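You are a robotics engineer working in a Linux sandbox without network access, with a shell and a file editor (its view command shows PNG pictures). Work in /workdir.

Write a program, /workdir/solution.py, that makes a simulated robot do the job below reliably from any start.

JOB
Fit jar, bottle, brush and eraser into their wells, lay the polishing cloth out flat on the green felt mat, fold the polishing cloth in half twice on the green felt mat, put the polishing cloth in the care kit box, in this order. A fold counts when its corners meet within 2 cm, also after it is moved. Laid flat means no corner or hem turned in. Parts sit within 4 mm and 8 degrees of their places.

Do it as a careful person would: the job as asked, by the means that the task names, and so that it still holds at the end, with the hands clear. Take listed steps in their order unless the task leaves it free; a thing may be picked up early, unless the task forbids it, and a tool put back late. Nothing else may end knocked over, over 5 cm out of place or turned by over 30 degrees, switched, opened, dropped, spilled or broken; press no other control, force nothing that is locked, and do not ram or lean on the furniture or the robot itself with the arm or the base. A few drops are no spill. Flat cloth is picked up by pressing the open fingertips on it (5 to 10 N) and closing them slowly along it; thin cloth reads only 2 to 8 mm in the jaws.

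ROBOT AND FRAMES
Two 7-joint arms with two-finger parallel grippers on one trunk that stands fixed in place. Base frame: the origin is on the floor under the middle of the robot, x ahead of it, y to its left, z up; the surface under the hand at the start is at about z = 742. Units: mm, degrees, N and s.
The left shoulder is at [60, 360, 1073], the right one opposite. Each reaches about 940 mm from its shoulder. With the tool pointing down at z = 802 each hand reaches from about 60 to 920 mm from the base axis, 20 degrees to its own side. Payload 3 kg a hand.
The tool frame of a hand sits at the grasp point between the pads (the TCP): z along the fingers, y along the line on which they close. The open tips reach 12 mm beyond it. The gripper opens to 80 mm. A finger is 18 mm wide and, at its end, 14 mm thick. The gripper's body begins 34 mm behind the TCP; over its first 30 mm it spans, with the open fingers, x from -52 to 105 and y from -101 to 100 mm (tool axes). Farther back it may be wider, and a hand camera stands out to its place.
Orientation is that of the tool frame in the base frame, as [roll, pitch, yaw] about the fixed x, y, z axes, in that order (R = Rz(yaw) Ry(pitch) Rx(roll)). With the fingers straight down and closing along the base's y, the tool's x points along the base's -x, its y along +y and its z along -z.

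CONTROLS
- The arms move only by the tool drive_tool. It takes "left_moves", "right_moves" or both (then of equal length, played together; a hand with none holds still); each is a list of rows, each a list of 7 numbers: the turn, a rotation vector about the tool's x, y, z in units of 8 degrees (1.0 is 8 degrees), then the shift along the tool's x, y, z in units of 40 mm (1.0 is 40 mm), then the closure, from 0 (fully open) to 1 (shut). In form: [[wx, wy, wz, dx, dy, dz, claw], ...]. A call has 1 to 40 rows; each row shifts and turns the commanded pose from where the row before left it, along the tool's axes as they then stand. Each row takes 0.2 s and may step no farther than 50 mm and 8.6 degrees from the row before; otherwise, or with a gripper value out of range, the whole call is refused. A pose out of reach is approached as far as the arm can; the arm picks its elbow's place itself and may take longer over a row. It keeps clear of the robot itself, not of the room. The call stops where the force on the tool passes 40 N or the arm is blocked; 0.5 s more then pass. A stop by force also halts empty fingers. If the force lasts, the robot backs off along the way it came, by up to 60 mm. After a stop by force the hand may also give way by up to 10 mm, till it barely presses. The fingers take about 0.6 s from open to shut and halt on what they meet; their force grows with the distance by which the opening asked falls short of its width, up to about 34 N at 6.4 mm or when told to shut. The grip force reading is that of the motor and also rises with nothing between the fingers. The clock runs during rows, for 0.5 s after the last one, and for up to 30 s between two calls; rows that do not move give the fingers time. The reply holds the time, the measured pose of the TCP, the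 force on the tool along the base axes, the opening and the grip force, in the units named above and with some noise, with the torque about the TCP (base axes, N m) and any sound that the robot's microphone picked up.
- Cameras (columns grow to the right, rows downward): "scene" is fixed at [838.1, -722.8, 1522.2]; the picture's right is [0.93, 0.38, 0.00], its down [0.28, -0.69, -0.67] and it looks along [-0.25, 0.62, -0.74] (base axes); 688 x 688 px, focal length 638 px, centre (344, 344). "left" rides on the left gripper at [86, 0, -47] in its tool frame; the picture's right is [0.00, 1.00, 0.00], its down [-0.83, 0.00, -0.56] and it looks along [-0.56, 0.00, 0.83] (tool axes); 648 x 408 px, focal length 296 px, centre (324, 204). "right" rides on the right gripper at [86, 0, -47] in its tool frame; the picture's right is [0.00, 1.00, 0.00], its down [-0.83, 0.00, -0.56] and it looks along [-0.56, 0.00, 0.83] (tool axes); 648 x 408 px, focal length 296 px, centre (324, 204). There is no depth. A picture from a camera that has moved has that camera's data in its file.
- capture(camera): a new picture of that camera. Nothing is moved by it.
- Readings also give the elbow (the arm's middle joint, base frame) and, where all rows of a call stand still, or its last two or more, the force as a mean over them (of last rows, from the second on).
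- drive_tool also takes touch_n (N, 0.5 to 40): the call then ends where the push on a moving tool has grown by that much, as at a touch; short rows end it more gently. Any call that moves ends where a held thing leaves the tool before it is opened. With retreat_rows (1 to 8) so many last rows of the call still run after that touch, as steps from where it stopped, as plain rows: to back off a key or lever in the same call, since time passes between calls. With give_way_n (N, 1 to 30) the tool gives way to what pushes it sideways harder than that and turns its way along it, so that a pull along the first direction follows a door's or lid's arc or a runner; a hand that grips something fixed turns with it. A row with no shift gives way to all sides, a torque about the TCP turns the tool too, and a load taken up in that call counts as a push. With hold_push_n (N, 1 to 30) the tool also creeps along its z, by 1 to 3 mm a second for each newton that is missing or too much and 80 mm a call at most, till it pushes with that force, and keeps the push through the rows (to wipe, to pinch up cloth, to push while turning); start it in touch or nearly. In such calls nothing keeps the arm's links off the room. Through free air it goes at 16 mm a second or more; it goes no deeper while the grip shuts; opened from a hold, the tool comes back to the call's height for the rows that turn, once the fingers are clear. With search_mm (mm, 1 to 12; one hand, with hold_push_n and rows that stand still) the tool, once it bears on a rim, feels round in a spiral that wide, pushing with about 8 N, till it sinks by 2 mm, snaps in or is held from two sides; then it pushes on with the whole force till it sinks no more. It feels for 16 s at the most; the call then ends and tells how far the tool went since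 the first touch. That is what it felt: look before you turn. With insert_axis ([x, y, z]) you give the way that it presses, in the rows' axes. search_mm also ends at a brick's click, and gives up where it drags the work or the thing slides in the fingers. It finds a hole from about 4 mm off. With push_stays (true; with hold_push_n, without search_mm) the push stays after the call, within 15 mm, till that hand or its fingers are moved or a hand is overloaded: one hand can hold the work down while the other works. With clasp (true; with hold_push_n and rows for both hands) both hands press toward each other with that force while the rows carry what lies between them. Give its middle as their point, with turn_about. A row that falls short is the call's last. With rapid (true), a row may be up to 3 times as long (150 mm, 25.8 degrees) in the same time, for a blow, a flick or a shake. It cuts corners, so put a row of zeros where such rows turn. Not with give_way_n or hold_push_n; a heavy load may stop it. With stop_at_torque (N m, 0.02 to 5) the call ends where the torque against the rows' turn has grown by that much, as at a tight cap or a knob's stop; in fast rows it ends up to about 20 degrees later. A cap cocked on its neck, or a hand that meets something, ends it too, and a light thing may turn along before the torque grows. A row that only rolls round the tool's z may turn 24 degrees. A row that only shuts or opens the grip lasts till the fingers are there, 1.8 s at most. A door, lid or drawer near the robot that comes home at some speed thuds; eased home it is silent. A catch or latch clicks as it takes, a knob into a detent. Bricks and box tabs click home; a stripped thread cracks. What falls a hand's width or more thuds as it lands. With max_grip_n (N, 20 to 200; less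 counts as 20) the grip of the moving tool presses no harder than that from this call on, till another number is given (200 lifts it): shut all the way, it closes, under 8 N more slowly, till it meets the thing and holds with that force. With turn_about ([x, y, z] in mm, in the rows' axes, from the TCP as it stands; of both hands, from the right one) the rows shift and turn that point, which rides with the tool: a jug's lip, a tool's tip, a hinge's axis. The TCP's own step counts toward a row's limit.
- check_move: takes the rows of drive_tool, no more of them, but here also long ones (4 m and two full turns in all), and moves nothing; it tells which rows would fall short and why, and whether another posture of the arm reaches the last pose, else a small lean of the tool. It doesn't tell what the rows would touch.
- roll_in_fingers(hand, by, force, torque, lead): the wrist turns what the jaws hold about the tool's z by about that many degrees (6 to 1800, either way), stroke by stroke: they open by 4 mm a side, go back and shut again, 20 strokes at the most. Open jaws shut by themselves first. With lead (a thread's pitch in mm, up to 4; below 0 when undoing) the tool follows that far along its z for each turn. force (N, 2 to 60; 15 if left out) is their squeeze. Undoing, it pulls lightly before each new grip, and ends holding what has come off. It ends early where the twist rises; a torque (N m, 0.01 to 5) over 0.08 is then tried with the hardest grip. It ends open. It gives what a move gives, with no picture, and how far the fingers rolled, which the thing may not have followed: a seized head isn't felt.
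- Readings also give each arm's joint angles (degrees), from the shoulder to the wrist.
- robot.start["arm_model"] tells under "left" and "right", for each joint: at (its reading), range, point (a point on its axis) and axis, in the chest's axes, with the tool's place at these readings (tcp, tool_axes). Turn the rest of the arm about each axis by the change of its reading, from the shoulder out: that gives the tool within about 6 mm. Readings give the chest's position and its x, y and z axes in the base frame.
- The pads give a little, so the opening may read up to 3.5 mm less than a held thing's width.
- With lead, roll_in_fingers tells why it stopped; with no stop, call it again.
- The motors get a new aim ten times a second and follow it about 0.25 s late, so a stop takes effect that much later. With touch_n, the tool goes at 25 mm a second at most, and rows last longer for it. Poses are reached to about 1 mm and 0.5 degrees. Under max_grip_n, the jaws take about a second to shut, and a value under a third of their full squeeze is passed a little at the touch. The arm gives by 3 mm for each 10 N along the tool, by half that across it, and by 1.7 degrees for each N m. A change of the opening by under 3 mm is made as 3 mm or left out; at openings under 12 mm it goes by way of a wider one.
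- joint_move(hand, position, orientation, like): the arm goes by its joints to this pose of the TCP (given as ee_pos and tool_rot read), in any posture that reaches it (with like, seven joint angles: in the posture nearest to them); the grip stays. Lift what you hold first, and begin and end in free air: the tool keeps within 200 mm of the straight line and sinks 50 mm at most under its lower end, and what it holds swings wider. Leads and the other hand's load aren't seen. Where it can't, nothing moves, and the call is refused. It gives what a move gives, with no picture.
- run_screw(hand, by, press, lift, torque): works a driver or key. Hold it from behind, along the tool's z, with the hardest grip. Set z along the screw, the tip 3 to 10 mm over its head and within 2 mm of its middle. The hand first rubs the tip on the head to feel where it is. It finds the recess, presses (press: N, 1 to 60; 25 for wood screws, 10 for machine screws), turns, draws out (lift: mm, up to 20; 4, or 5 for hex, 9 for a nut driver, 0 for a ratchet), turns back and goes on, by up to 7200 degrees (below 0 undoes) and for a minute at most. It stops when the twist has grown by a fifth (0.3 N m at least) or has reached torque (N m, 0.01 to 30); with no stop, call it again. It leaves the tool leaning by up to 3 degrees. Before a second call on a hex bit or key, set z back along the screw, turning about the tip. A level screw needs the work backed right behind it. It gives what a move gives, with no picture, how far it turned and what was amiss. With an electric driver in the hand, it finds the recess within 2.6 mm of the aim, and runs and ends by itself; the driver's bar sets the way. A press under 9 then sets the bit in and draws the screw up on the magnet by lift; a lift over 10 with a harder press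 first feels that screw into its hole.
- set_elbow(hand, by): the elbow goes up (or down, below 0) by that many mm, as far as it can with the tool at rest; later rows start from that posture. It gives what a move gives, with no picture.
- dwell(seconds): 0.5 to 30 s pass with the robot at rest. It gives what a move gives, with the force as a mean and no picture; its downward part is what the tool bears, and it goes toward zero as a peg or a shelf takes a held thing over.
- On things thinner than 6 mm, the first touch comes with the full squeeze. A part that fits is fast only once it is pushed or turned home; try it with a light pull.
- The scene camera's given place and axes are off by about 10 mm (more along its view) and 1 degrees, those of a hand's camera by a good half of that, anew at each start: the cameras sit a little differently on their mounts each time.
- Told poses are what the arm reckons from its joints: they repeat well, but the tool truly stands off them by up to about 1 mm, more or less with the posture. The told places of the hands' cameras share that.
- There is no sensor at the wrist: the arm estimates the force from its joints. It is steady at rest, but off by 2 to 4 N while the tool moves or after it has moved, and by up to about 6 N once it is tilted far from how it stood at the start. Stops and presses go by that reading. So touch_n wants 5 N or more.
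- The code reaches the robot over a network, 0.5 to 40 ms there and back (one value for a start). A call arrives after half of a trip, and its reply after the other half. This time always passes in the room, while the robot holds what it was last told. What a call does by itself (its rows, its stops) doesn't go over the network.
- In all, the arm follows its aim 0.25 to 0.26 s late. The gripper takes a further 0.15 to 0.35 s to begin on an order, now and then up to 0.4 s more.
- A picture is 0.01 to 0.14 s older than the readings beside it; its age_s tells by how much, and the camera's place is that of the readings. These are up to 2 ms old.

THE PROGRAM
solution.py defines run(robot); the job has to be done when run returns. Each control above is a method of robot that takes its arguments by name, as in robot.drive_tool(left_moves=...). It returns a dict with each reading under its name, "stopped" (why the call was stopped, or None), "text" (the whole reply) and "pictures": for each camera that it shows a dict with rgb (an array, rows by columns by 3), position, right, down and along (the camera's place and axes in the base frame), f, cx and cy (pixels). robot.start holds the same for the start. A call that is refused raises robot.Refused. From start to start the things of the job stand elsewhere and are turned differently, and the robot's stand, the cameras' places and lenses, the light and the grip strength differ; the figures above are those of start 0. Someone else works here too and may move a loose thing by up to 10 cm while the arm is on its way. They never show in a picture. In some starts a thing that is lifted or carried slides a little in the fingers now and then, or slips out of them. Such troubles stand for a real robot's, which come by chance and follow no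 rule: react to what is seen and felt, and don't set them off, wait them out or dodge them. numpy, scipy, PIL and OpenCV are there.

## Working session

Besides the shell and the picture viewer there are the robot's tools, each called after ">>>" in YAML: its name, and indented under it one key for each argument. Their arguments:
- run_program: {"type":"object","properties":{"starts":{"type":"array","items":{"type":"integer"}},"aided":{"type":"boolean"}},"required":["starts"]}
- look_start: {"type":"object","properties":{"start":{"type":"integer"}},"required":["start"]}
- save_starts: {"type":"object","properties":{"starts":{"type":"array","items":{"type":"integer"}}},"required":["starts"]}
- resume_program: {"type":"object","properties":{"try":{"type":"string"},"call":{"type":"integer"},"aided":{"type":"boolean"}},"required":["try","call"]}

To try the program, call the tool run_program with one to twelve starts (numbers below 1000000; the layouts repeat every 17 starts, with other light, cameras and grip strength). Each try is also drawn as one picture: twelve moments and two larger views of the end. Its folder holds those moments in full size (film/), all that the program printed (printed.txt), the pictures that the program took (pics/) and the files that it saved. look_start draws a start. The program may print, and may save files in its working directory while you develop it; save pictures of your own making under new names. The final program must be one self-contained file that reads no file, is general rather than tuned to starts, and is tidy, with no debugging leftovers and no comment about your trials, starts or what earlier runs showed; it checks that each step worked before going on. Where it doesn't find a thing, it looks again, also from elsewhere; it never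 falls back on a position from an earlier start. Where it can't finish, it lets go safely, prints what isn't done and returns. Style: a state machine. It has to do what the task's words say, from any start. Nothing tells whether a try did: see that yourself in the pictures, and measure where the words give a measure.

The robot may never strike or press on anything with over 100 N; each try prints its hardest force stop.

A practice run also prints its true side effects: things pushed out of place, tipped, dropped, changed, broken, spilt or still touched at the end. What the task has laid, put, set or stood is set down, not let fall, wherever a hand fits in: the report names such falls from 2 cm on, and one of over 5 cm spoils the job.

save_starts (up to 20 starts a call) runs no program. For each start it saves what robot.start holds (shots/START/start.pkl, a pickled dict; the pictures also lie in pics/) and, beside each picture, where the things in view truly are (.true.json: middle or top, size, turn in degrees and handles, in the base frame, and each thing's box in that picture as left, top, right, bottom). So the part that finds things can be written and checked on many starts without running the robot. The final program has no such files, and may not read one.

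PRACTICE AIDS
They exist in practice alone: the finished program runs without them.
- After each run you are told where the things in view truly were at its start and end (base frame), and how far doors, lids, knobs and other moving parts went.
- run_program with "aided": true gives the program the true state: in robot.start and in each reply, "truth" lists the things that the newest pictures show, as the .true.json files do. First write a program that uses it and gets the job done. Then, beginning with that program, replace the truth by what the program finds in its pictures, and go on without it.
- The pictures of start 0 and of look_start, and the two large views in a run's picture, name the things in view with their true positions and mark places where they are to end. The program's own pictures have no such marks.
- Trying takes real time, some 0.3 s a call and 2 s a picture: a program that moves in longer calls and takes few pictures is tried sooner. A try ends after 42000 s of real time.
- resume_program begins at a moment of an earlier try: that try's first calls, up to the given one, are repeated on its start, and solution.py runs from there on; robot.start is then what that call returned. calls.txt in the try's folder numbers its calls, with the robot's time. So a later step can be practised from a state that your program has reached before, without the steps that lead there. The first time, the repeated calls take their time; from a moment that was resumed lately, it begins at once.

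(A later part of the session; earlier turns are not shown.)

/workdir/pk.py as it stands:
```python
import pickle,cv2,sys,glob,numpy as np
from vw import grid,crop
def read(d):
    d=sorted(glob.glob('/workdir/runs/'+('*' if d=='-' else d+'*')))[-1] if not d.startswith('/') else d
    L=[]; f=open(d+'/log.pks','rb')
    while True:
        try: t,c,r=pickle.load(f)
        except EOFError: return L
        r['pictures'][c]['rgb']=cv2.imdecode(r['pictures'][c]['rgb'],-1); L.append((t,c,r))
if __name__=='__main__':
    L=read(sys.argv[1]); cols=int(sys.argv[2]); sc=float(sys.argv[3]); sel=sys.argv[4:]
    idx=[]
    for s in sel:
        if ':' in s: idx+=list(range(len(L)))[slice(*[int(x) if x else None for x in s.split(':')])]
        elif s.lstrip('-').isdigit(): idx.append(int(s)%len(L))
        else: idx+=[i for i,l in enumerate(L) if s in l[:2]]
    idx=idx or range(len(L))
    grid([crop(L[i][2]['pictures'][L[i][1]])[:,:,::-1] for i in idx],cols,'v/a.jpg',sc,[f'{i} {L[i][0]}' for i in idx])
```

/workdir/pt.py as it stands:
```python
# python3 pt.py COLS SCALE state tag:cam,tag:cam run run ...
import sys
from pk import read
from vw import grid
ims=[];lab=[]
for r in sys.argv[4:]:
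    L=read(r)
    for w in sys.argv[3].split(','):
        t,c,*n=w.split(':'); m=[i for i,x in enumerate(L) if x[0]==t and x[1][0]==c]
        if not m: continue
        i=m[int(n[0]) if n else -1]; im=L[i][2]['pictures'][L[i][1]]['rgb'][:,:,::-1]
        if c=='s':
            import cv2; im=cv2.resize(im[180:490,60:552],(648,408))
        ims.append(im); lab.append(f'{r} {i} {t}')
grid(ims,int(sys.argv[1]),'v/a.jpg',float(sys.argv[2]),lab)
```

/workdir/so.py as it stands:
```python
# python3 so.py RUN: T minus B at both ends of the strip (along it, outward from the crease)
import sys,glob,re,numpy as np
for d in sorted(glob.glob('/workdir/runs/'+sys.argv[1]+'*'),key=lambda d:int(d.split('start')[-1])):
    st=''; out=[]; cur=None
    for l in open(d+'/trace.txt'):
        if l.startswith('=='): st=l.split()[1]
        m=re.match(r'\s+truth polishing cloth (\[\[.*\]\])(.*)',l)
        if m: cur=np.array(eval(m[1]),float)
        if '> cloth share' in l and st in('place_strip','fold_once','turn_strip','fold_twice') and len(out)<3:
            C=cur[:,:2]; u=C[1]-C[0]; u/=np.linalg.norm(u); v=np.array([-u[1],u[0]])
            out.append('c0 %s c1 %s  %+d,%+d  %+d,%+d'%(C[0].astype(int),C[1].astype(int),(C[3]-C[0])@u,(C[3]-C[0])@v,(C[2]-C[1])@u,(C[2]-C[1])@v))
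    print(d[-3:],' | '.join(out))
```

>>> run_program:
  starts: [185,186,187,188,189,190,191,192,193,194,195,196]
  aided: true

```text
start 185: the program ran to its end; ended at 460 s after 333 calls; force stops 0; side effects: none; picture: runs/095_start185/film.png
truly, at the start (base frame, mm): shoe cream jar middle [718.0, -70.0, 763.0], turned -51.0 degrees; sole wash bottle middle [577.0, 77.0, 788.0], turned -21.0 degrees; polish brush middle [578.0, -12.0, 760.0], turned -5.0 degrees; suede eraser middle [709.0, 53.0, 758.0], turned -177.0 degrees; polishing cloth middle [725.0, 266.0, 753.0], its own corners [[624.0, 358.0, 744.0], [546.0, 250.0, 743.0], [830.0, 207.0, 743.0], [899.0, 296.0, 750.0]], 39% lying open; green felt mat top [710.0, 35.0, 742.0], turned 90.0 degrees; care kit box top [616.0, -270.0, 746.0], turned -90.0 degrees; care kit box middle [655.0, -270.0, 755.0], turned -90.0 degrees; number one cube middle [580.0, 590.0, 754.0], turned -96.0 degrees
truly, at the end (base frame, mm): shoe cream jar middle [757.0, -203.0, 771.0], turned -51.0 degrees; sole wash bottle middle [758.0, -262.0, 796.0], turned -21.0 degrees; polish brush middle [774.0, -328.0, 768.0], turned 90.0 degrees; suede eraser middle [735.0, -328.0, 766.0], turned 90.0 degrees; polishing cloth middle [668.0, 95.0, 743.0], its own corners [[509.0, -55.0, 743.0], [794.0, -48.0, 743.0], [822.0, 239.0, 743.0], [516.0, 248.0, 745.0]], 100% lying open; green felt mat top [710.0, 35.0, 742.0], turned 90.0 degrees; care kit box top [616.0, -270.0, 746.0], turned -90.0 degrees; care kit box middle [655.0, -270.0, 755.0], turned -90.0 degrees
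smooth_cloth smooth_cloth centre_cloth fold_once smooth_cloth smooth_cloth smooth_cloth smooth_cloth smooth_cloth smooth_cloth free_corner smooth_cloth free_corner smooth_cloth centre_cloth Stopped: study_cloth does not succeed.
Not done: fold it once, fold it a second time, put it in the box.

start 186: the program ran to its end; ended at 330 s after 242 calls; force stops 0; side effects: none; picture: runs/095_start186/film.png
truly, at the start (base frame, mm): shoe cream jar middle [576.0, -161.0, 763.0], turned -24.0 degrees; sole wash bottle middle [564.0, -26.0, 788.0], turned 89.0 degrees; polish brush middle [755.0, -20.0, 760.0], turned 97.0 degrees; suede eraser middle [730.0, -126.0, 758.0], turned -45.0 degrees; polishing cloth middle [741.0, 130.0, 753.0], its own corners [[636.0, 217.0, 744.0], [563.0, 106.0, 743.0], [849.0, 75.0, 743.0], [914.0, 169.0, 750.0]], 39% lying open; green felt mat top [710.0, -65.0, 742.0], turned 90.0 degrees; care kit box top [616.0, -370.0, 746.0], turned -90.0 degrees; care kit box middle [655.0, -370.0, 755.0], turned -90.0 degrees; number one cube middle [580.0, 490.0, 754.0], turned -96.0 degrees; harbour style block middle [642.0, 495.0, 754.0], turned -87.0 degrees
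truly, at the end (base frame, mm): shoe cream jar middle [758.0, -304.0, 771.0], turned -19.0 degrees; sole wash bottle middle [758.0, -362.0, 796.0], turned 89.0 degrees; polish brush middle [773.0, -427.0, 768.0], turned 90.0 degrees; suede eraser middle [736.0, -428.0, 766.0], turned -90.0 degrees; polishing cloth middle [624.0, -383.0, 756.0], its own corners [[538.0, -326.0, 747.0], [586.0, -318.0, 763.0], [538.0, -310.0, 747.0], [541.0, -326.0, 749.0]], 25% lying open; green felt mat top [710.0, -65.0, 742.0], turned 90.0 degrees; care kit box top [616.0, -370.0, 746.0], turned -90.0 degrees; number one cube middle [580.0, 490.0, 754.0], turned -96.0 degrees; dune style block middle [580.0, 580.0, 754.0], turned -90.0 degrees; harbour style block middle [642.0, 495.0, 754.0], turned -87.0 degrees; number zero cube middle [642.0, 580.0, 754.0], turned -82.0 degrees; care kit box middle [655.0, -370.0, 755.0], turned -90.0 degrees; meadow style block middle [704.0, 580.0, 754.0], turned -88.0 degrees; sale header middle [780.0, 510.0, 781.0], turned -90.0 degrees; header rack middle [780.0, 510.0, 750.0], turned -90.0 degrees
inspect_part smooth_cloth smooth_cloth centre_cloth fold_once fold_twice VARIANT 186 psi 5 inset 40
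take_packet stow_packet check_packet check_parts Done.

start 187: the program ran to its end; ended at 380 s after 275 calls; force stops 0; side effects: none; picture: runs/095_start187/film.png
truly, at the start (base frame, mm): shoe cream jar middle [779.0, 176.0, 763.0], turned 117.0 degrees; sole wash bottle middle [700.0, -105.0, 788.0], turned -44.0 degrees; polish brush middle [730.0, 13.0, 760.0], turned -164.0 degrees; suede eraser middle [550.0, 39.0, 758.0], turned -73.0 degrees; polishing cloth middle [722.0, 338.0, 753.0], its own corners [[606.0, 411.0, 744.0], [550.0, 291.0, 743.0], [836.0, 298.0, 743.0], [887.0, 401.0, 749.0]], 40% lying open; green felt mat top [710.0, 35.0, 742.0], turned 90.0 degrees; care kit box top [616.0, -270.0, 746.0], turned -90.0 degrees; care kit box middle [655.0, -270.0, 755.0], turned -90.0 degrees
truly, at the end (base frame, mm): shoe cream jar middle [758.0, -204.0, 771.0], turned 137.0 degrees; sole wash bottle middle [757.0, -262.0, 796.0], turned -44.0 degrees; polish brush middle [774.0, -328.0, 768.0], turned -91.0 degrees; suede eraser middle [736.0, -328.0, 766.0], turned -90.0 degrees; polishing cloth middle [629.0, -284.0, 757.0], its own corners [[538.0, -227.0, 747.0], [596.0, -226.0, 765.0], [547.0, -221.0, 751.0], [541.0, -227.0, 749.0]], 25% lying open; green felt mat top [710.0, 35.0, 742.0], turned 90.0 degrees; care kit box top [616.0, -270.0, 746.0], turned -90.0 degrees; number one cube middle [580.0, 590.0, 754.0], turned -96.0 degrees; harbour style block middle [642.0, 595.0, 754.0], turned -87.0 degrees; care kit box middle [655.0, -270.0, 755.0], turned -90.0 degrees
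stand_part inspect_part inspect_part smooth_cloth smooth_cloth centre_cloth fold_once fold_twice VARIANT 187 psi 9 inset 40
take_packet stow_packet check_packet check_parts Done.

start 188: the program ran to its end; ended at 349 s after 247 calls; force stops 0; side effects: none; picture: runs/095_start188/film.png
truly, at the start (base frame, mm): shoe cream jar middle [771.0, 137.0, 763.0], turned 8.0 degrees; sole wash bottle middle [644.0, 92.0, 788.0], turned 176.0 degrees; polish brush middle [727.0, -64.0, 760.0], turned -42.0 degrees; suede eraser middle [636.0, -26.0, 758.0], turned 113.0 degrees; polishing cloth middle [732.0, 288.0, 753.0], its own corners [[635.0, 385.0, 744.0], [553.0, 281.0, 743.0], [834.0, 223.0, 743.0], [907.0, 314.0, 749.0]], 39% lying open; green felt mat top [710.0, 35.0, 742.0], turned 90.0 degrees; care kit box top [616.0, -270.0, 746.0], turned -90.0 degrees; care kit box middle [655.0, -270.0, 755.0], turned -90.0 degrees
truly, at the end (base frame, mm): shoe cream jar middle [757.0, -204.0, 771.0], turned 0.0 degrees; sole wash bottle middle [758.0, -261.0, 796.0], turned 176.0 degrees; polish brush middle [773.0, -328.0, 768.0], turned -90.0 degrees; suede eraser middle [735.0, -328.0, 766.0], turned 90.0 degrees; polishing cloth middle [624.0, -287.0, 753.0], its own corners [[542.0, -218.0, 747.0], [559.0, -228.0, 756.0], [540.0, -224.0, 751.0], [539.0, -223.0, 749.0]], 26% lying open; green felt mat top [710.0, 35.0, 742.0], turned 90.0 degrees; care kit box top [616.0, -270.0, 746.0], turned -90.0 degrees; harbour style block middle [642.0, 595.0, 754.0], turned -87.0 degrees; care kit box middle [655.0, -270.0, 755.0], turned -90.0 degrees
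stand_part inspect_part smooth_cloth smooth_cloth centre_cloth fold_once fold_twice VARIANT 188 psi 5 inset 65
take_packet stow_packet check_packet check_parts Done.

start 189: the program ran to its end; ended at 428 s after 300 calls; force stops 0; side effects: none; picture: runs/095_start189/film.png
truly, at the start (base frame, mm): shoe cream jar middle [651.0, -90.0, 763.0], turned 116.0 degrees; sole wash bottle middle [700.0, 81.0, 788.0], turned -176.0 degrees; polish brush middle [536.0, -148.0, 760.0], turned -88.0 degrees; suede eraser middle [670.0, -206.0, 758.0], turned -46.0 degrees; polishing cloth middle [694.0, 240.0, 753.0], its own corners [[586.0, 324.0, 744.0], [517.0, 210.0, 743.0], [804.0, 189.0, 743.0], [865.0, 286.0, 746.0]], 40% lying open; green felt mat top [710.0, -65.0, 742.0], turned 90.0 degrees; care kit box top [616.0, -370.0, 746.0], turned -90.0 degrees; care kit box middle [655.0, -370.0, 755.0], turned -90.0 degrees; number one cube middle [580.0, 490.0, 754.0], turned -96.0 degrees; harbour style block middle [642.0, 495.0, 754.0], turned -87.0 degrees; sale header middle [780.0, 510.0, 781.0], turned -90.0 degrees; header rack middle [780.0, 510.0, 750.0], turned -90.0 degrees
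truly, at the end (base frame, mm): shoe cream jar middle [757.0, -303.0, 771.0], turned 117.0 degrees; sole wash bottle middle [758.0, -361.0, 796.0], turned -176.0 degrees; polish brush middle [773.0, -428.0, 768.0], turned -90.0 degrees; suede eraser middle [735.0, -428.0, 766.0], turned 90.0 degrees; polishing cloth middle [625.0, -78.0, 745.0], its own corners [[763.0, 64.0, 743.0], [596.0, -198.0, 743.0], [512.0, -236.0, 743.0], [794.0, -116.0, 745.0]], 66% lying open; green felt mat top [710.0, -65.0, 742.0], turned 90.0 degrees; care kit box top [616.0, -370.0, 746.0], turned -90.0 degrees; number one cube middle [580.0, 490.0, 754.0], turned -96.0 degrees; dune style block middle [580.0, 580.0, 754.0], turned -90.0 degrees; harbour style block middle [642.0, 495.0, 754.0], turned -87.0 degrees; number zero cube middle [642.0, 580.0, 754.0], turned -82.0 degrees; care kit box middle [655.0, -370.0, 755.0], turned -90.0 degrees; meadow style block middle [704.0, 580.0, 754.0], turned -88.0 degrees; sale header middle [780.0, 510.0, 781.0], turned -90.0 degrees; header rack middle [780.0, 510.0, 750.0], turned -90.0 degrees
smooth_cloth smooth_cloth centre_cloth fold_once smooth_cloth smooth_cloth smooth_cloth smooth_cloth smooth_cloth smooth_cloth smooth_cloth smooth_cloth smooth_cloth smooth_cloth Stopped: study_cloth does not succeed.
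Not done: lay the cloth flat, fold it once, fold it a second time, put it in the box.

start 190: the program ran to its end; ended at 132 s after 104 calls; force stops 0; side effects: none; picture: runs/095_start190/film.png
truly, at the start (base frame, mm): shoe cream jar middle [721.0, 160.0, 763.0], turned -170.0 degrees; sole wash bottle middle [563.0, -6.0, 788.0], turned 32.0 degrees; polish brush middle [727.0, 20.0, 760.0], turned -111.0 degrees; suede eraser middle [626.0, 75.0, 758.0], turned 134.0 degrees; polishing cloth middle [722.0, 270.0, 753.0], its own corners [[614.0, 352.0, 744.0], [546.0, 240.0, 743.0], [833.0, 219.0, 743.0], [892.0, 317.0, 747.0]], 38% lying open; green felt mat top [710.0, 35.0, 742.0], turned 90.0 degrees; care kit box top [616.0, -270.0, 746.0], turned -90.0 degrees; care kit box middle [655.0, -270.0, 755.0], turned -90.0 degrees; number one cube middle [580.0, 590.0, 754.0], turned -96.0 degrees; harbour style block middle [642.0, 595.0, 754.0], turned -87.0 degrees
truly, at the end (base frame, mm): shoe cream jar middle [757.0, -204.0, 771.0], turned -170.0 degrees; sole wash bottle middle [757.0, -262.0, 796.0], turned 32.0 degrees; polish brush middle [773.0, -328.0, 768.0], turned -90.0 degrees; suede eraser middle [541.0, -138.0, 751.0], turned 113.0 degrees; polishing cloth middle [722.0, 270.0, 753.0], its own corners [[614.0, 352.0, 744.0], [546.0, 240.0, 743.0], [833.0, 219.0, 743.0], [892.0, 317.0, 747.0]], 38% lying open; green felt mat top [710.0, 35.0, 742.0], turned 90.0 degrees; care kit box top [616.0, -270.0, 746.0], turned -90.0 degrees; number one cube middle [580.0, 590.0, 754.0], turned -96.0 degrees; harbour style block middle [642.0, 595.0, 754.0], turned -87.0 degrees; dune style block middle [580.0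, 680.0, 754.0], turned -90.0 degrees; care kit box middle [655.0, -270.0, 755.0], turned -90.0 degrees; number zero cube middle [642.0, 680.0, 754.0], turned -82.0 degrees
inspect_part Stopped: no hand can take the eraser.
Not done: fit the eraser, lay the cloth flat, fold it once, fold it a second time, put it in the box.

start 191: the program ran to its end; ended at 275 s after 201 calls; force stops 0; side effects: none; picture: runs/095_start191/film.png
truly, at the start (base frame, mm): shoe cream jar middle [575.0, 49.0, 763.0], turned 173.0 degrees; sole wash bottle middle [753.0, 34.0, 788.0], turned 107.0 degrees; polish brush middle [727.0, -106.0, 760.0], turned 113.0 degrees; suede eraser middle [575.0, -182.0, 758.0], turned 45.0 degrees; polishing cloth middle [705.0, 215.0, 753.0], its own corners [[593.0, 294.0, 744.0], [530.0, 177.0, 743.0], [818.0, 170.0, 743.0], [873.0, 269.0, 750.0]], 38% lying open; green felt mat top [710.0, -65.0, 742.0], turned 90.0 degrees; care kit box top [616.0, -370.0, 746.0], turned -90.0 degrees; care kit box middle [655.0, -370.0, 755.0], turned -90.0 degrees
truly, at the end (base frame, mm): shoe cream jar middle [758.0, -304.0, 771.0], turned 173.0 degrees; sole wash bottle middle [757.0, -362.0, 796.0], turned 107.0 degrees; polish brush middle [773.0, -429.0, 768.0], turned 90.0 degrees; suede eraser middle [734.0, -429.0, 766.0], turned 90.0 degrees; polishing cloth middle [609.0, 176.0, 749.0], its own corners [[666.0, 272.0, 743.0], [686.0, 89.0, 743.0], [664.0, 274.0, 746.0], [673.0, 271.0, 743.0]], 32% lying open; green felt mat top [710.0, -65.0, 742.0], turned 90.0 degrees; care kit box top [616.0, -370.0, 746.0], turned -90.0 degrees; number one cube middle [580.0, 490.0, 754.0], turned -96.0 degrees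; dune style block middle [580.0, 580.0, 754.0], turned -90.0 degrees; harbour style block middle [642.0, 495.0, 754.0], turned -87.0 degrees; number zero cube middle [642.0, 580.0, 754.0], turned -82.0 degrees; care kit box middle [655.0, -370.0, 755.0], turned -90.0 degrees; meadow style block middle [704.0, 580.0, 754.0], turned -88.0 degrees; sale header middle [780.0, 510.0, 781.0], turned -90.0 degrees; header rack middle [780.0, 510.0, 750.0], turned -90.0 degrees
smooth_cloth smooth_cloth centre_cloth fold_once fold_twice VARIANT 191 psi 9 inset 90
Stopped: the second fold is not neat.
Not done: fold it a second time, put it in the box.

start 192: the program ran to its end; ended at 547 s after 365 calls; force stops 0; side effects: none; picture: runs/095_start192/film.png
truly, at the start (base frame, mm): shoe cream jar middle [588.0, 87.0, 763.0], turned 40.0 degrees; sole wash bottle middle [768.0, -9.0, 788.0], turned -25.0 degrees; polish brush middle [497.0, -53.0, 760.0], turned 88.0 degrees; suede eraser middle [638.0, 172.0, 758.0], turned -173.0 degrees; polishing cloth middle [704.0, 322.0, 753.0], its own corners [[604.0, 415.0, 744.0], [526.0, 306.0, 743.0], [809.0, 261.0, 743.0], [877.0, 353.0, 747.0]], 39% lying open; green felt mat top [710.0, 35.0, 742.0], turned 90.0 degrees; care kit box top [616.0, -270.0, 746.0], turned -90.0 degrees; care kit box middle [655.0, -270.0, 755.0], turned -90.0 degrees; number one cube middle [580.0, 590.0, 754.0], turned -96.0 degrees; harbour style block middle [642.0, 595.0, 754.0], turned -87.0 degrees
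truly, at the end (base frame, mm): shoe cream jar middle [758.0, -204.0, 771.0], turned 39.0 degrees; sole wash bottle middle [758.0, -262.0, 796.0], turned -25.0 degrees; polish brush middle [774.0, -327.0, 768.0], turned 90.0 degrees; suede eraser middle [735.0, -328.0, 766.0], turned -90.0 degrees; polishing cloth middle [521.0, -331.0, 775.0], its own corners [[478.0, -353.0, 744.0], [551.0, -293.0, 747.0], [545.0, -262.0, 747.0], [516.0, -300.0, 747.0]], 20% lying open; green felt mat top [710.0, 35.0, 742.0], turned 90.0 degrees; care kit box top [616.0, -270.0, 746.0], turned -90.0 degrees; number one cube middle [580.0, 590.0, 754.0], turned -96.0 degrees; harbour style block middle [642.0, 595.0, 754.0], turned -87.0 degrees; care kit box middle [655.0, -270.0, 755.0], turned -90.0 degrees
inspect_part stand_part inspect_part stand_part inspect_part inspect_part stand_part inspect_part smooth_cloth smooth_cloth centre_cloth fold_once fold_twice VARIANT 192 psi 5 inset 40
take_packet stow_packet check_packet Stopped: the cloth does not lie neatly in the box.
Not done: put it in the box.

start 193: the program ran to its end; ended at 463 s after 332 calls; force stops 0; side effects: none; picture: runs/095_start193/film.png
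truly, at the start (base frame, mm): shoe cream jar middle [612.0, 60.0, 763.0], turned 175.0 degrees; sole wash bottle middle [605.0, -69.0, 788.0], turned 27.0 degrees; polish brush middle [724.0, -10.0, 760.0], turned 103.0 degrees; suede eraser middle [579.0, -191.0, 758.0], turned 137.0 degrees; polishing cloth middle [695.0, 200.0, 753.0], its own corners [[602.0, 300.0, 744.0], [516.0, 198.0, 743.0], [795.0, 133.0, 743.0], [871.0, 218.0, 750.0]], 39% lying open; green felt mat top [710.0, -65.0, 742.0], turned 90.0 degrees; care kit box top [616.0, -370.0, 746.0], turned -90.0 degrees; care kit box middle [655.0, -370.0, 755.0], turned -90.0 degrees; number one cube middle [580.0, 490.0, 754.0], turned -96.0 degrees; harbour style block middle [642.0, 495.0, 754.0], turned -87.0 degrees
truly, at the end (base frame, mm): shoe cream jar middle [758.0, -304.0, 771.0], turned 175.0 degrees; sole wash bottle middle [758.0, -362.0, 796.0], turned 27.0 degrees; polish brush middle [773.0, -428.0, 768.0], turned 90.0 degrees; suede eraser middle [736.0, -429.0, 766.0], turned -90.0 degrees; polishing cloth middle [681.0, 140.0, 743.0], its own corners [[512.0, 0.0, 743.0], [807.0, -34.0, 743.0], [848.0, 268.0, 743.0], [543.0, 305.0, 744.0]], 100% lying open; green felt mat top [710.0, -65.0, 742.0], turned 90.0 degrees; care kit box top [616.0, -370.0, 746.0], turned -90.0 degrees; care kit box middle [655.0, -370.0, 755.0], turned -90.0 degrees
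smooth_cloth smooth_cloth centre_cloth fold_once smooth_cloth smooth_cloth smooth_cloth smooth_cloth free_corner smooth_cloth centre_cloth free_corner smooth_cloth free_corner smooth_cloth Stopped: study_cloth does not succeed.
Not done: lay the cloth flat, fold it once, fold it a second time, put it in the box.

start 194: the program ran to its end; ended at 354 s after 259 calls; force stops 0; side effects: none; picture: runs/095_start194/film.png
truly, at the start (base frame, mm): shoe cream jar middle [579.0, 15.0, 763.0], turned 118.0 degrees; sole wash bottle middle [666.0, -115.0, 788.0], turned -130.0 degrees; polish brush middle [592.0, -186.0, 760.0], turned 101.0 degrees; suede eraser middle [764.0, -23.0, 758.0], turned 144.0 degrees; polishing cloth middle [734.0, 223.0, 753.0], its own corners [[631.0, 314.0, 744.0], [555.0, 206.0, 743.0], [839.0, 164.0, 743.0], [907.0, 258.0, 749.0]], 39% lying open; green felt mat top [710.0, -65.0, 742.0], turned 90.0 degrees; care kit box top [616.0, -370.0, 746.0], turned -90.0 degrees; care kit box middle [655.0, -370.0, 755.0], turned -90.0 degrees; number one cube middle [580.0, 490.0, 754.0], turned -96.0 degrees; harbour style block middle [642.0, 495.0, 754.0], turned -87.0 degrees
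truly, at the end (base frame, mm): shoe cream jar middle [758.0, -304.0, 771.0], turned 119.0 degrees; sole wash bottle middle [758.0, -361.0, 796.0], turned -130.0 degrees; polish brush middle [774.0, -429.0, 768.0], turned 90.0 degrees; suede eraser middle [735.0, -427.0, 766.0], turned 90.0 degrees; polishing cloth middle [619.0, -383.0, 752.0], its own corners [[532.0, -318.0, 747.0], [582.0, -310.0, 751.0], [541.0, -308.0, 749.0], [537.0, -315.0, 748.0]], 28% lying open; green felt mat top [710.0, -65.0, 742.0], turned 90.0 degrees; care kit box top [616.0, -370.0, 746.0], turned -90.0 degrees; number one cube middle [580.0, 490.0, 754.0], turned -96.0 degrees; dune style block middle [580.0, 580.0, 754.0], turned -90.0 degrees; harbour style block middle [642.0, 495.0, 754.0], turned -87.0 degrees; number zero cube middle [642.0, 580.0, 754.0], turned -82.0 degrees; care kit box middle [655.0, -370.0, 755.0], turned -90.0 degrees; meadow style block middle [704.0, 580.0, 754.0], turned -88.0 degrees; sale header middle [780.0, 510.0, 781.0], turned -90.0 degrees; header rack middle [780.0, 510.0, 750.0], turned -90.0 degrees
inspect_part smooth_cloth smooth_cloth centre_cloth fold_once fold_twice VARIANT 194 psi 5 inset 65
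take_packet stow_packet check_packet check_parts Done.

start 195: the program ran to its end; ended at 293 s after 223 calls; force stops 0; side effects: none; picture: runs/095_start195/film.png
truly, at the start (base frame, mm): shoe cream jar middle [708.0, 9.0, 763.0], turned -91.0 degrees; sole wash bottle middle [650.0, 121.0, 788.0], turned -131.0 degrees; polish brush middle [580.0, 39.0, 760.0], turned 120.0 degrees; suede eraser middle [791.0, -45.0, 758.0], turned 76.0 degrees; polishing cloth middle [785.0, 337.0, 753.0], its own corners [[663.0, 399.0, 744.0], [617.0, 274.0, 743.0], [902.0, 307.0, 743.0], [945.0, 412.0, 750.0]], 39% lying open; green felt mat top [760.0, 35.0, 742.0], turned 90.0 degrees; care kit box top [666.0, -270.0, 746.0], turned -90.0 degrees; care kit box middle [705.0, -270.0, 755.0], turned -90.0 degrees
truly, at the end (base frame, mm): shoe cream jar middle [807.0, -203.0, 771.0], turned -91.0 degrees; sole wash bottle middle [806.0, -262.0, 796.0], turned -131.0 degrees; polish brush middle [823.0, -327.0, 768.0], turned 90.0 degrees; suede eraser middle [785.0, -327.0, 766.0], turned 90.0 degrees; polishing cloth middle [661.0, 174.0, 748.0], its own corners [[713.0, 279.0, 743.0], [745.0, 43.0, 743.0], [718.0, 278.0, 746.0], [731.0, 274.0, 743.0]], 36% lying open; green felt mat top [760.0, 35.0, 742.0], turned 90.0 degrees; care kit box top [666.0, -270.0, 746.0], turned -90.0 degrees; number one cube middle [630.0, 590.0, 754.0], turned -96.0 degrees; harbour style block middle [692.0, 595.0, 754.0], turned -87.0 degrees; dune style block middle [630.0, 680.0, 754.0], turned -90.0 degrees; care kit box middle [705.0, -270.0, 755.0], turned -90.0 degrees; number zero cube middle [692.0, 680.0, 754.0], turned -82.0 degrees
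inspect_part smooth_cloth smooth_cloth centre_cloth fold_once fold_twice VARIANT 195 psi 9 inset 65
Stopped: the second fold is not neat.
Not done: fold it a second time, put it in the box.

start 196: the program ran to its end; ended at 341 s after 247 calls; force stops 0; side effects: none; picture: runs/095_start196/film.png
truly, at the start (base frame, mm): shoe cream jar middle [517.0, 16.0, 763.0], turned 84.0 degrees; sole wash bottle middle [618.0, -121.0, 788.0], turned 137.0 degrees; polish brush middle [494.0, -106.0, 760.0], turned -112.0 degrees; suede eraser middle [749.0, -63.0, 758.0], turned -34.0 degrees; polishing cloth middle [725.0, 167.0, 753.0], its own corners [[631.0, 264.0, 744.0], [546.0, 163.0, 743.0], [826.0, 99.0, 743.0], [900.0, 189.0, 748.0]], 39% lying open; green felt mat top [710.0, -115.0, 742.0], turned 90.0 degrees; care kit box top [616.0, -420.0, 746.0], turned -90.0 degrees; care kit box middle [655.0, -420.0, 755.0], turned -90.0 degrees; number one cube middle [580.0, 440.0, 754.0], turned -96.0 degrees; harbour style block middle [642.0, 445.0, 754.0], turned -87.0 degrees; sale header middle [780.0, 460.0, 781.0], turned -90.0 degrees; header rack middle [780.0, 460.0, 750.0], turned -90.0 degrees
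truly, at the end (base frame, mm): shoe cream jar middle [757.0, -354.0, 771.0], turned 89.0 degrees; sole wash bottle middle [758.0, -411.0, 796.0], turned 137.0 degrees; polish brush middle [773.0, -478.0, 768.0], turned -90.0 degrees; suede eraser middle [735.0, -477.0, 766.0], turned -90.0 degrees; polishing cloth middle [623.0, -431.0, 756.0], its own corners [[536.0, -369.0, 747.0], [580.0, -355.0, 751.0], [531.0, -370.0, 750.0], [538.0, -372.0, 749.0]], 27% lying open; green felt mat top [710.0, -115.0, 742.0], turned 90.0 degrees; care kit box top [616.0, -420.0, 746.0], turned -90.0 degrees; number one cube middle [580.0, 440.0, 754.0], turned -96.0 degrees; dune style block middle [580.0, 530.0, 754.0], turned -90.0 degrees; harbour style block middle [642.0, 445.0, 754.0], turned -87.0 degrees; number zero cube middle [642.0, 530.0, 754.0], turned -82.0 degrees; care kit box middle [655.0, -420.0, 755.0], turned -90.0 degrees; meadow style block middle [704.0, 530.0, 754.0], turned -88.0 degrees; sale header middle [780.0, 460.0, 781.0], turned -90.0 degrees; header rack middle [780.0, 460.0, 750.0], turned -90.0 degrees
inspect_part smooth_cloth smooth_cloth centre_cloth fold_once fold_twice VARIANT 196 psi 5 inset 90
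take_packet stow_packet check_packet check_parts Done.
```

```bash
cd /workdir && python3 fs.py 095 && python3 so.py 095
```

```text
185
186  psi 5 inset 40
   strip   c0 669,254 | 1,-302,2 2,-303,4 4,5,3  
   Dgath   c0 670,249 | -13,-285,14 -6,-284,19 6,4,3  
   Dlift   c0 670,249 | -12,-253,36 0,-253,43 6,4,3  o [3.2
   high    c0 670,251 | -6,-106,65 5,-105,71 5,5,3 M129 
   over    c0 670,251 | -5,-43,16 7,-41,22 5,6,2 M51 
   risen   c0 669,254 | 9,-30,17 5,11,5 6,5,3 M42 
   side    c0 669,254 | 9,-30,17 5,11,5 6,5,3 M42 
   after   c0 671,264 | 7,-29,17 5,11,4 5,5,3 M42 
   take_   c0 671,264 | 7,-29,17 5,11,4 5,5,3 M42 
   check   c0 538,-326 | 48,8,21 0,16,5 3,0,7 M51 
187  psi 9 inset 40
   strip   c0 668,259 | -5,-304,1 -2,-304,3 4,3,4  
   Dgath   c0 669,256 | -19,-279,1 -10,-288,8 4,3,4  
   Dlift   c0 669,256 | -19,-253,37 -7,-256,42 4,3,5  o [3.7
   high    c0 668,259 | -11,-109,65 0,-111,71 4,3,5 M131 
   over    c0 668,261 | -8,-47,16 4,-49,21 4,3,4 M54 
   risen   c0 667,263 | 3,-35,17 4,3,5 4,4,3 M41 
   side    c0 667,263 | 3,-35,17 4,3,5 4,4,3 M41 
   after   c0 668,274 | 4,-36,19 5,3,4 5,4,3 M43 
   take_   c0 668,274 | 4,-36,19 5,3,4 5,4,3 M43 
   check   c0 538,-227 | 58,1,23 9,6,9 3,0,7 M60 
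188  psi 5 inset 65
   strip   c0 664,253 | -4,-302,2 12,-297,3 -2,8,2  
   Dgath   c0 664,249 | -9,-283,6 6,-284,16 0,7,2  
   Dlift   c0 664,249 | -11,-262,41 6,-260,51 0,7,3  o [4.3
   high    c0 664,249 | -15,-114,68 1,-111,81 0,7,3 M141 
   over    c0 664,250 | -17,-51,19 0,-47,32 -1,8,3 M63 
   risen   c0 664,250 | -16,-9,27 -1,10,14 -1,8,2 M33 
   side    c0 664,250 | -16,-9,27 -1,10,14 -1,8,2 M33 
   after   c0 664,288 | -9,6,14 -1,12,4 -1,8,2 M16 
   take_   c0 664,288 | -9,6,14 -1,12,4 -1,8,2 M16 
   check   c0 542,-218 | 17,-10,14 -2,-6,9 -3,-5,7 M21 
189
190
191  psi 9 inset 90
   strip   c0 667,260 | 4,-305,1 5,-308,3 7,-1,4  
   Dgath   c0 666,254 | -28,-298,1 -10,-305,1 7,-2,4  
   Dlift   c0 666,254 | -8,-302,1 -24,-297,36 7,-1,4  o [2.5
   high    c0 666,254 | 25,-187,1 3,-121,76 7,-1,4 M188 
   over    c0 666,254 | 19,-170,1 6,-53,34 7,-1,4 M171 
   risen   c0 666,254 | 19,-170,1 -2,-1,4 7,-1,3 M171 
   side    c0 666,254 | 19,-170,1 -2,-1,4 7,-1,3 M171 
   after   c0 666,272 | 20,-183,1 -2,2,4 7,-1,1 M186 
192  psi 5 inset 40
   strip   c0 663,256 | 2,-302,2 10,-300,3 4,5,2  
   Dgath   c0 666,250 | -1,-272,4 7,-269,8 4,6,2  
   Dlift   c0 666,250 | -2,-252,35 5,-251,40 4,6,2  o [6.0
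   high    c0 666,250 | -2,-107,65 5,-105,69 4,6,2 M129 
   over    c0 666,250 | -3,-43,15 4,-42,20 4,6,3 M50 
   risen   c0 666,250 | -3,-14,27 7,0,23 4,6,3 M32 
   side    c0 666,250 | -3,-14,27 7,0,23 4,6,3 M32 
   after   c0 665,287 | -7,-8,25 4,12,4 5,4,3 M31 
   take_   c0 665,287 | -7,-8,25 4,12,4 5,4,3 M31 
193
194  psi 5 inset 65
   strip   c0 666,259 | 4,-306,2 5,-306,4 12,-1,4  
   Dgath   c0 667,256 | -17,-295,3 -4,-300,16 11,-1,4  
   Dlift   c0 668,257 | -11,-265,48 -3,-279,49 11,1,4  o [2.8
   high    c0 668,257 | -3,-109,76 5,-124,77 11,1,4 M145 
   over    c0 667,259 | -3,-53,28 7,-63,31 11,1,3 M70 
   risen   c0 667,260 | 6,-29,6 13,1,4 11,1,3 M30 
   side    c0 667,260 | 6,-29,6 13,1,4 11,1,3 M30 
   after   c0 670,310 | 7,-30,6 12,1,4 10,2,3 M32 
   take_   c0 670,310 | 7,-30,6 12,1,4 10,2,3 M32 
   check   c0 532,-318 | 50,8,9 9,10,7 5,3,6 M50 
195  psi 9 inset 65
   strip   c0 711,263 | 4,-307,2 7,-310,4 17,-6,3  
   Dgath   c0 712,262 | -12,-288,11 -5,-306,6 17,-6,3  
   Dlift   c0 712,262 | -2,-297,5 -15,-291,41 17,-6,3  o [2.5
   high    c0 712,262 | 16,-258,24 8,-123,70 17,-6,3  
   over    c0 712,262 | 37,-222,1 10,-61,23 17,-6,3  
   risen   c0 712,262 | 40,-218,1 5,-4,4 17,-6,2  
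   side    c0 712,262 | 40,-218,1 5,-4,4 17,-6,2  
   after   c0 713,279 | 32,-236,1 5,-1,4 18,-5,1  
196  psi 5 inset 90
   strip   c0 668,249 | 2,-303,2 7,-302,3 2,4,3  
   Dgath   c0 668,249 | -5,-290,3 -2,-300,12 2,4,3  
   Dlift   c0 668,251 | -4,-277,45 -5,-286,54 2,4,3  o [3.1
   high    c0 668,251 | 1,-110,63 -2,-128,73 2,4,3 M149 
   over    c0 668,251 | 3,-35,20 0,-56,31 2,4,3 M66 
   risen   c0 668,251 | 4,-32,6 -4,13,13 2,4,2 M46 
   side    c0 668,251 | 4,-32,6 -4,13,13 2,4,2 M46 
   after   c0 665,278 | 9,-19,6 -2,13,3 3,4,2 M33 
   take_   c0 665,278 | 9,-19,6 -2,13,3 3,4,2 M33 
   check   c0 536,-369 | 44,14,9 -5,-1,8 2,-3,7 M51 
185 c0 [618 285] c1 [672 -18]  +30,+14  +25,+0
186 c0 [669 254] c1 [670 -48]  -4,+4  +1,+0
187 c0 [668 259] c1 [663 -45]  -3,+3  +0,+2
188 c0 [664 253] c1 [660 -49]  -7,-2  -5,+15
189 c0 [632 285] c1 [662 -21]  +29,+32  +22,+0
190 
191 c0 [667 260] c1 [671 -45]  +1,+6  +3,+0
192 c0 [663 256] c1 [665 -46]  -4,+4  -1,+8
193 c0 [608 278] c1 [642 -15]  +23,+60  +34,+26
194 c0 [666 259] c1 [670 -47]  +1,+11  +0,+0
195 c0 [711 263] c1 [715 -44]  +6,+16  +3,+2
196 c0 [668 249] c1 [670 -54]  -3,+2  +0,+5
```

```bash
cd /workdir && ls -la --time-style=full-iso old_cloth*.txt x?.py | awk '{print $5,$7,$9}' && ls runs | sed 's/_start.*//' | uniq -c | awk '{printf "%s:%s ",$2,$1}' && echo && ls runs/086_* | head -30 && grep -n "def fold_twice" -A38 old_cloth6.txt | head -90
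```

```text
11009 11:48:05.937018100 old_cloth1.txt
14660 02:49:11.227842738 old_cloth2.txt
17414 04:03:53.617890707 old_cloth3.txt
15758 09:12:32.201942153 old_cloth4.txt
12317 13:01:26.189430122 old_cloth5.txt
15230 15:29:49.653220586 old_cloth6.txt
2976 06:25:55.266494245 x1.py
2709 11:36:44.626769434 x2.py
3328 09:13:11.174456534 x3.py
434 11:28:42.172471913 x4.py
1730 12:47:07.554788303 x5.py
2449 14:59:21.993541746 x6.py
466 15:29:49.675155254 x7.py
3875 18:43:46.583552274 x8.py
920 17:11:56.597784248 x9.py
002:1 003:1 004:1 005:1 006:1 007:1 008:1 009:1 010:1 011:1 012:1 013:1 014:1 015:1 016:1 017:1 018:1 019:1 020:1 021:1 022:1 023:1 024:1 025:1 026:1 027:1 028:1 029:1 030:1 031:1 032:1 033:1 034:1 035:1 036:1 037:1 038:1 039:1 040:1 041:1 042:1 043:1 044:1 045:1 046:1 047:1 048:1 049:1 050:1 051:1 052:4 053:1 054:6 056:12 057:6 058:1 059:1 060:1 061:1 062:1 063:1 064:1 065:1 066:1 067:1 068:12 069:12 070:12 071:1 072:1 073:12 074:12 075:1 076:1 077:1 078:1 079:12 080:12 081:12 082:1 083:1 084:1 086:4 087:1 088:12 089:1 090:1 091:1 092:12 093:12 094:12 095:12 
runs/086_start133:
calls.txt
film.png
printed.txt
solution.py

runs/086_start134:
calls.txt
film.png
printed.txt
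solution.py

runs/086_start135:
calls.txt
film.png
printed.txt
solution.py

runs/086_start136:
calls.txt
film.png
printed.txt
solution.py
253:    def fold_twice(self):
254-        cloth = self.see_cloth()
255-        near, _, _, far = cloth.corners(cloth.yaw)
256-        middle, inward = (near + far) / 2, heading(bearing(far - near) - 90)
257-        if not self.fold(SECOND_FOLD, middle + 12 * inward, middle + 109 * inward):
258-            return self.fold_twice
259-        return self.place_packet
260-
261-    def place_packet(self):
262-        """Slides the twice folded cloth to where the way into the box begins."""
263-        cloth, start = self.see_cloth(MAT_Z + 6), self.tray((-5, 320, 0))[:2]
264-        if not cloth.folded(2):
265-            raise GiveUp("the second fold is not neat")
266-        self.steps_done = 3
267-        if np.all(np.abs(cloth.centre - start) < (12, 30)):
268-            return self.take_packet
269-        self.slide_cloth(vec(*cloth.centre, cloth.yaw), vec(*start, 0))
270-        return self.place_packet
271-
272-    def take_packet(self):
273-        """Shuts the fingers across the corner where the two creases meet."""
274-        arms = self.arms
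275-        _, tip, _, far = self.cloth.corners(self.cloth.yaw)
276-        pose = touching(vec(*tip + 18 * unit(far - tip), 0, bearing(far - tip), 0, 0))
277-        self.bring("right", at_height(pose, TRAVEL_Z))
278-        if not self.cloth_stayed("right", 10):
279-            return self.place_packet
280-        arms.go("right", raised(pose, 35), rest=0)
281-        self.work_fingers(self.bear_down({"right": pose}, 7), GATHERED_GAP)
282-        arms.go("right", raised(pose, -0.5), step=4)
283-        self.shut_on_cloth(["right"], 200)
284-        if arms.opening("right") > 1.2:
285-            return self.stow_packet
286-        arms.go("right", raised(pose, 50), gap=FULL_OPENING)
287-        return self.place_packet
288-
289-    def stow_packet(self):
290-        """Draws the folded cloth over the box's wall. Its layers stay in line as long as it trails and never hangs."""
291-        arms = self.arms
```

```bash
cd /workdir && python3 pt.py 3 0.75 Dlift:l,risen:l,after:l 095_start186 095_start188 095_start194 095_start196
```

```text
(no output)
```

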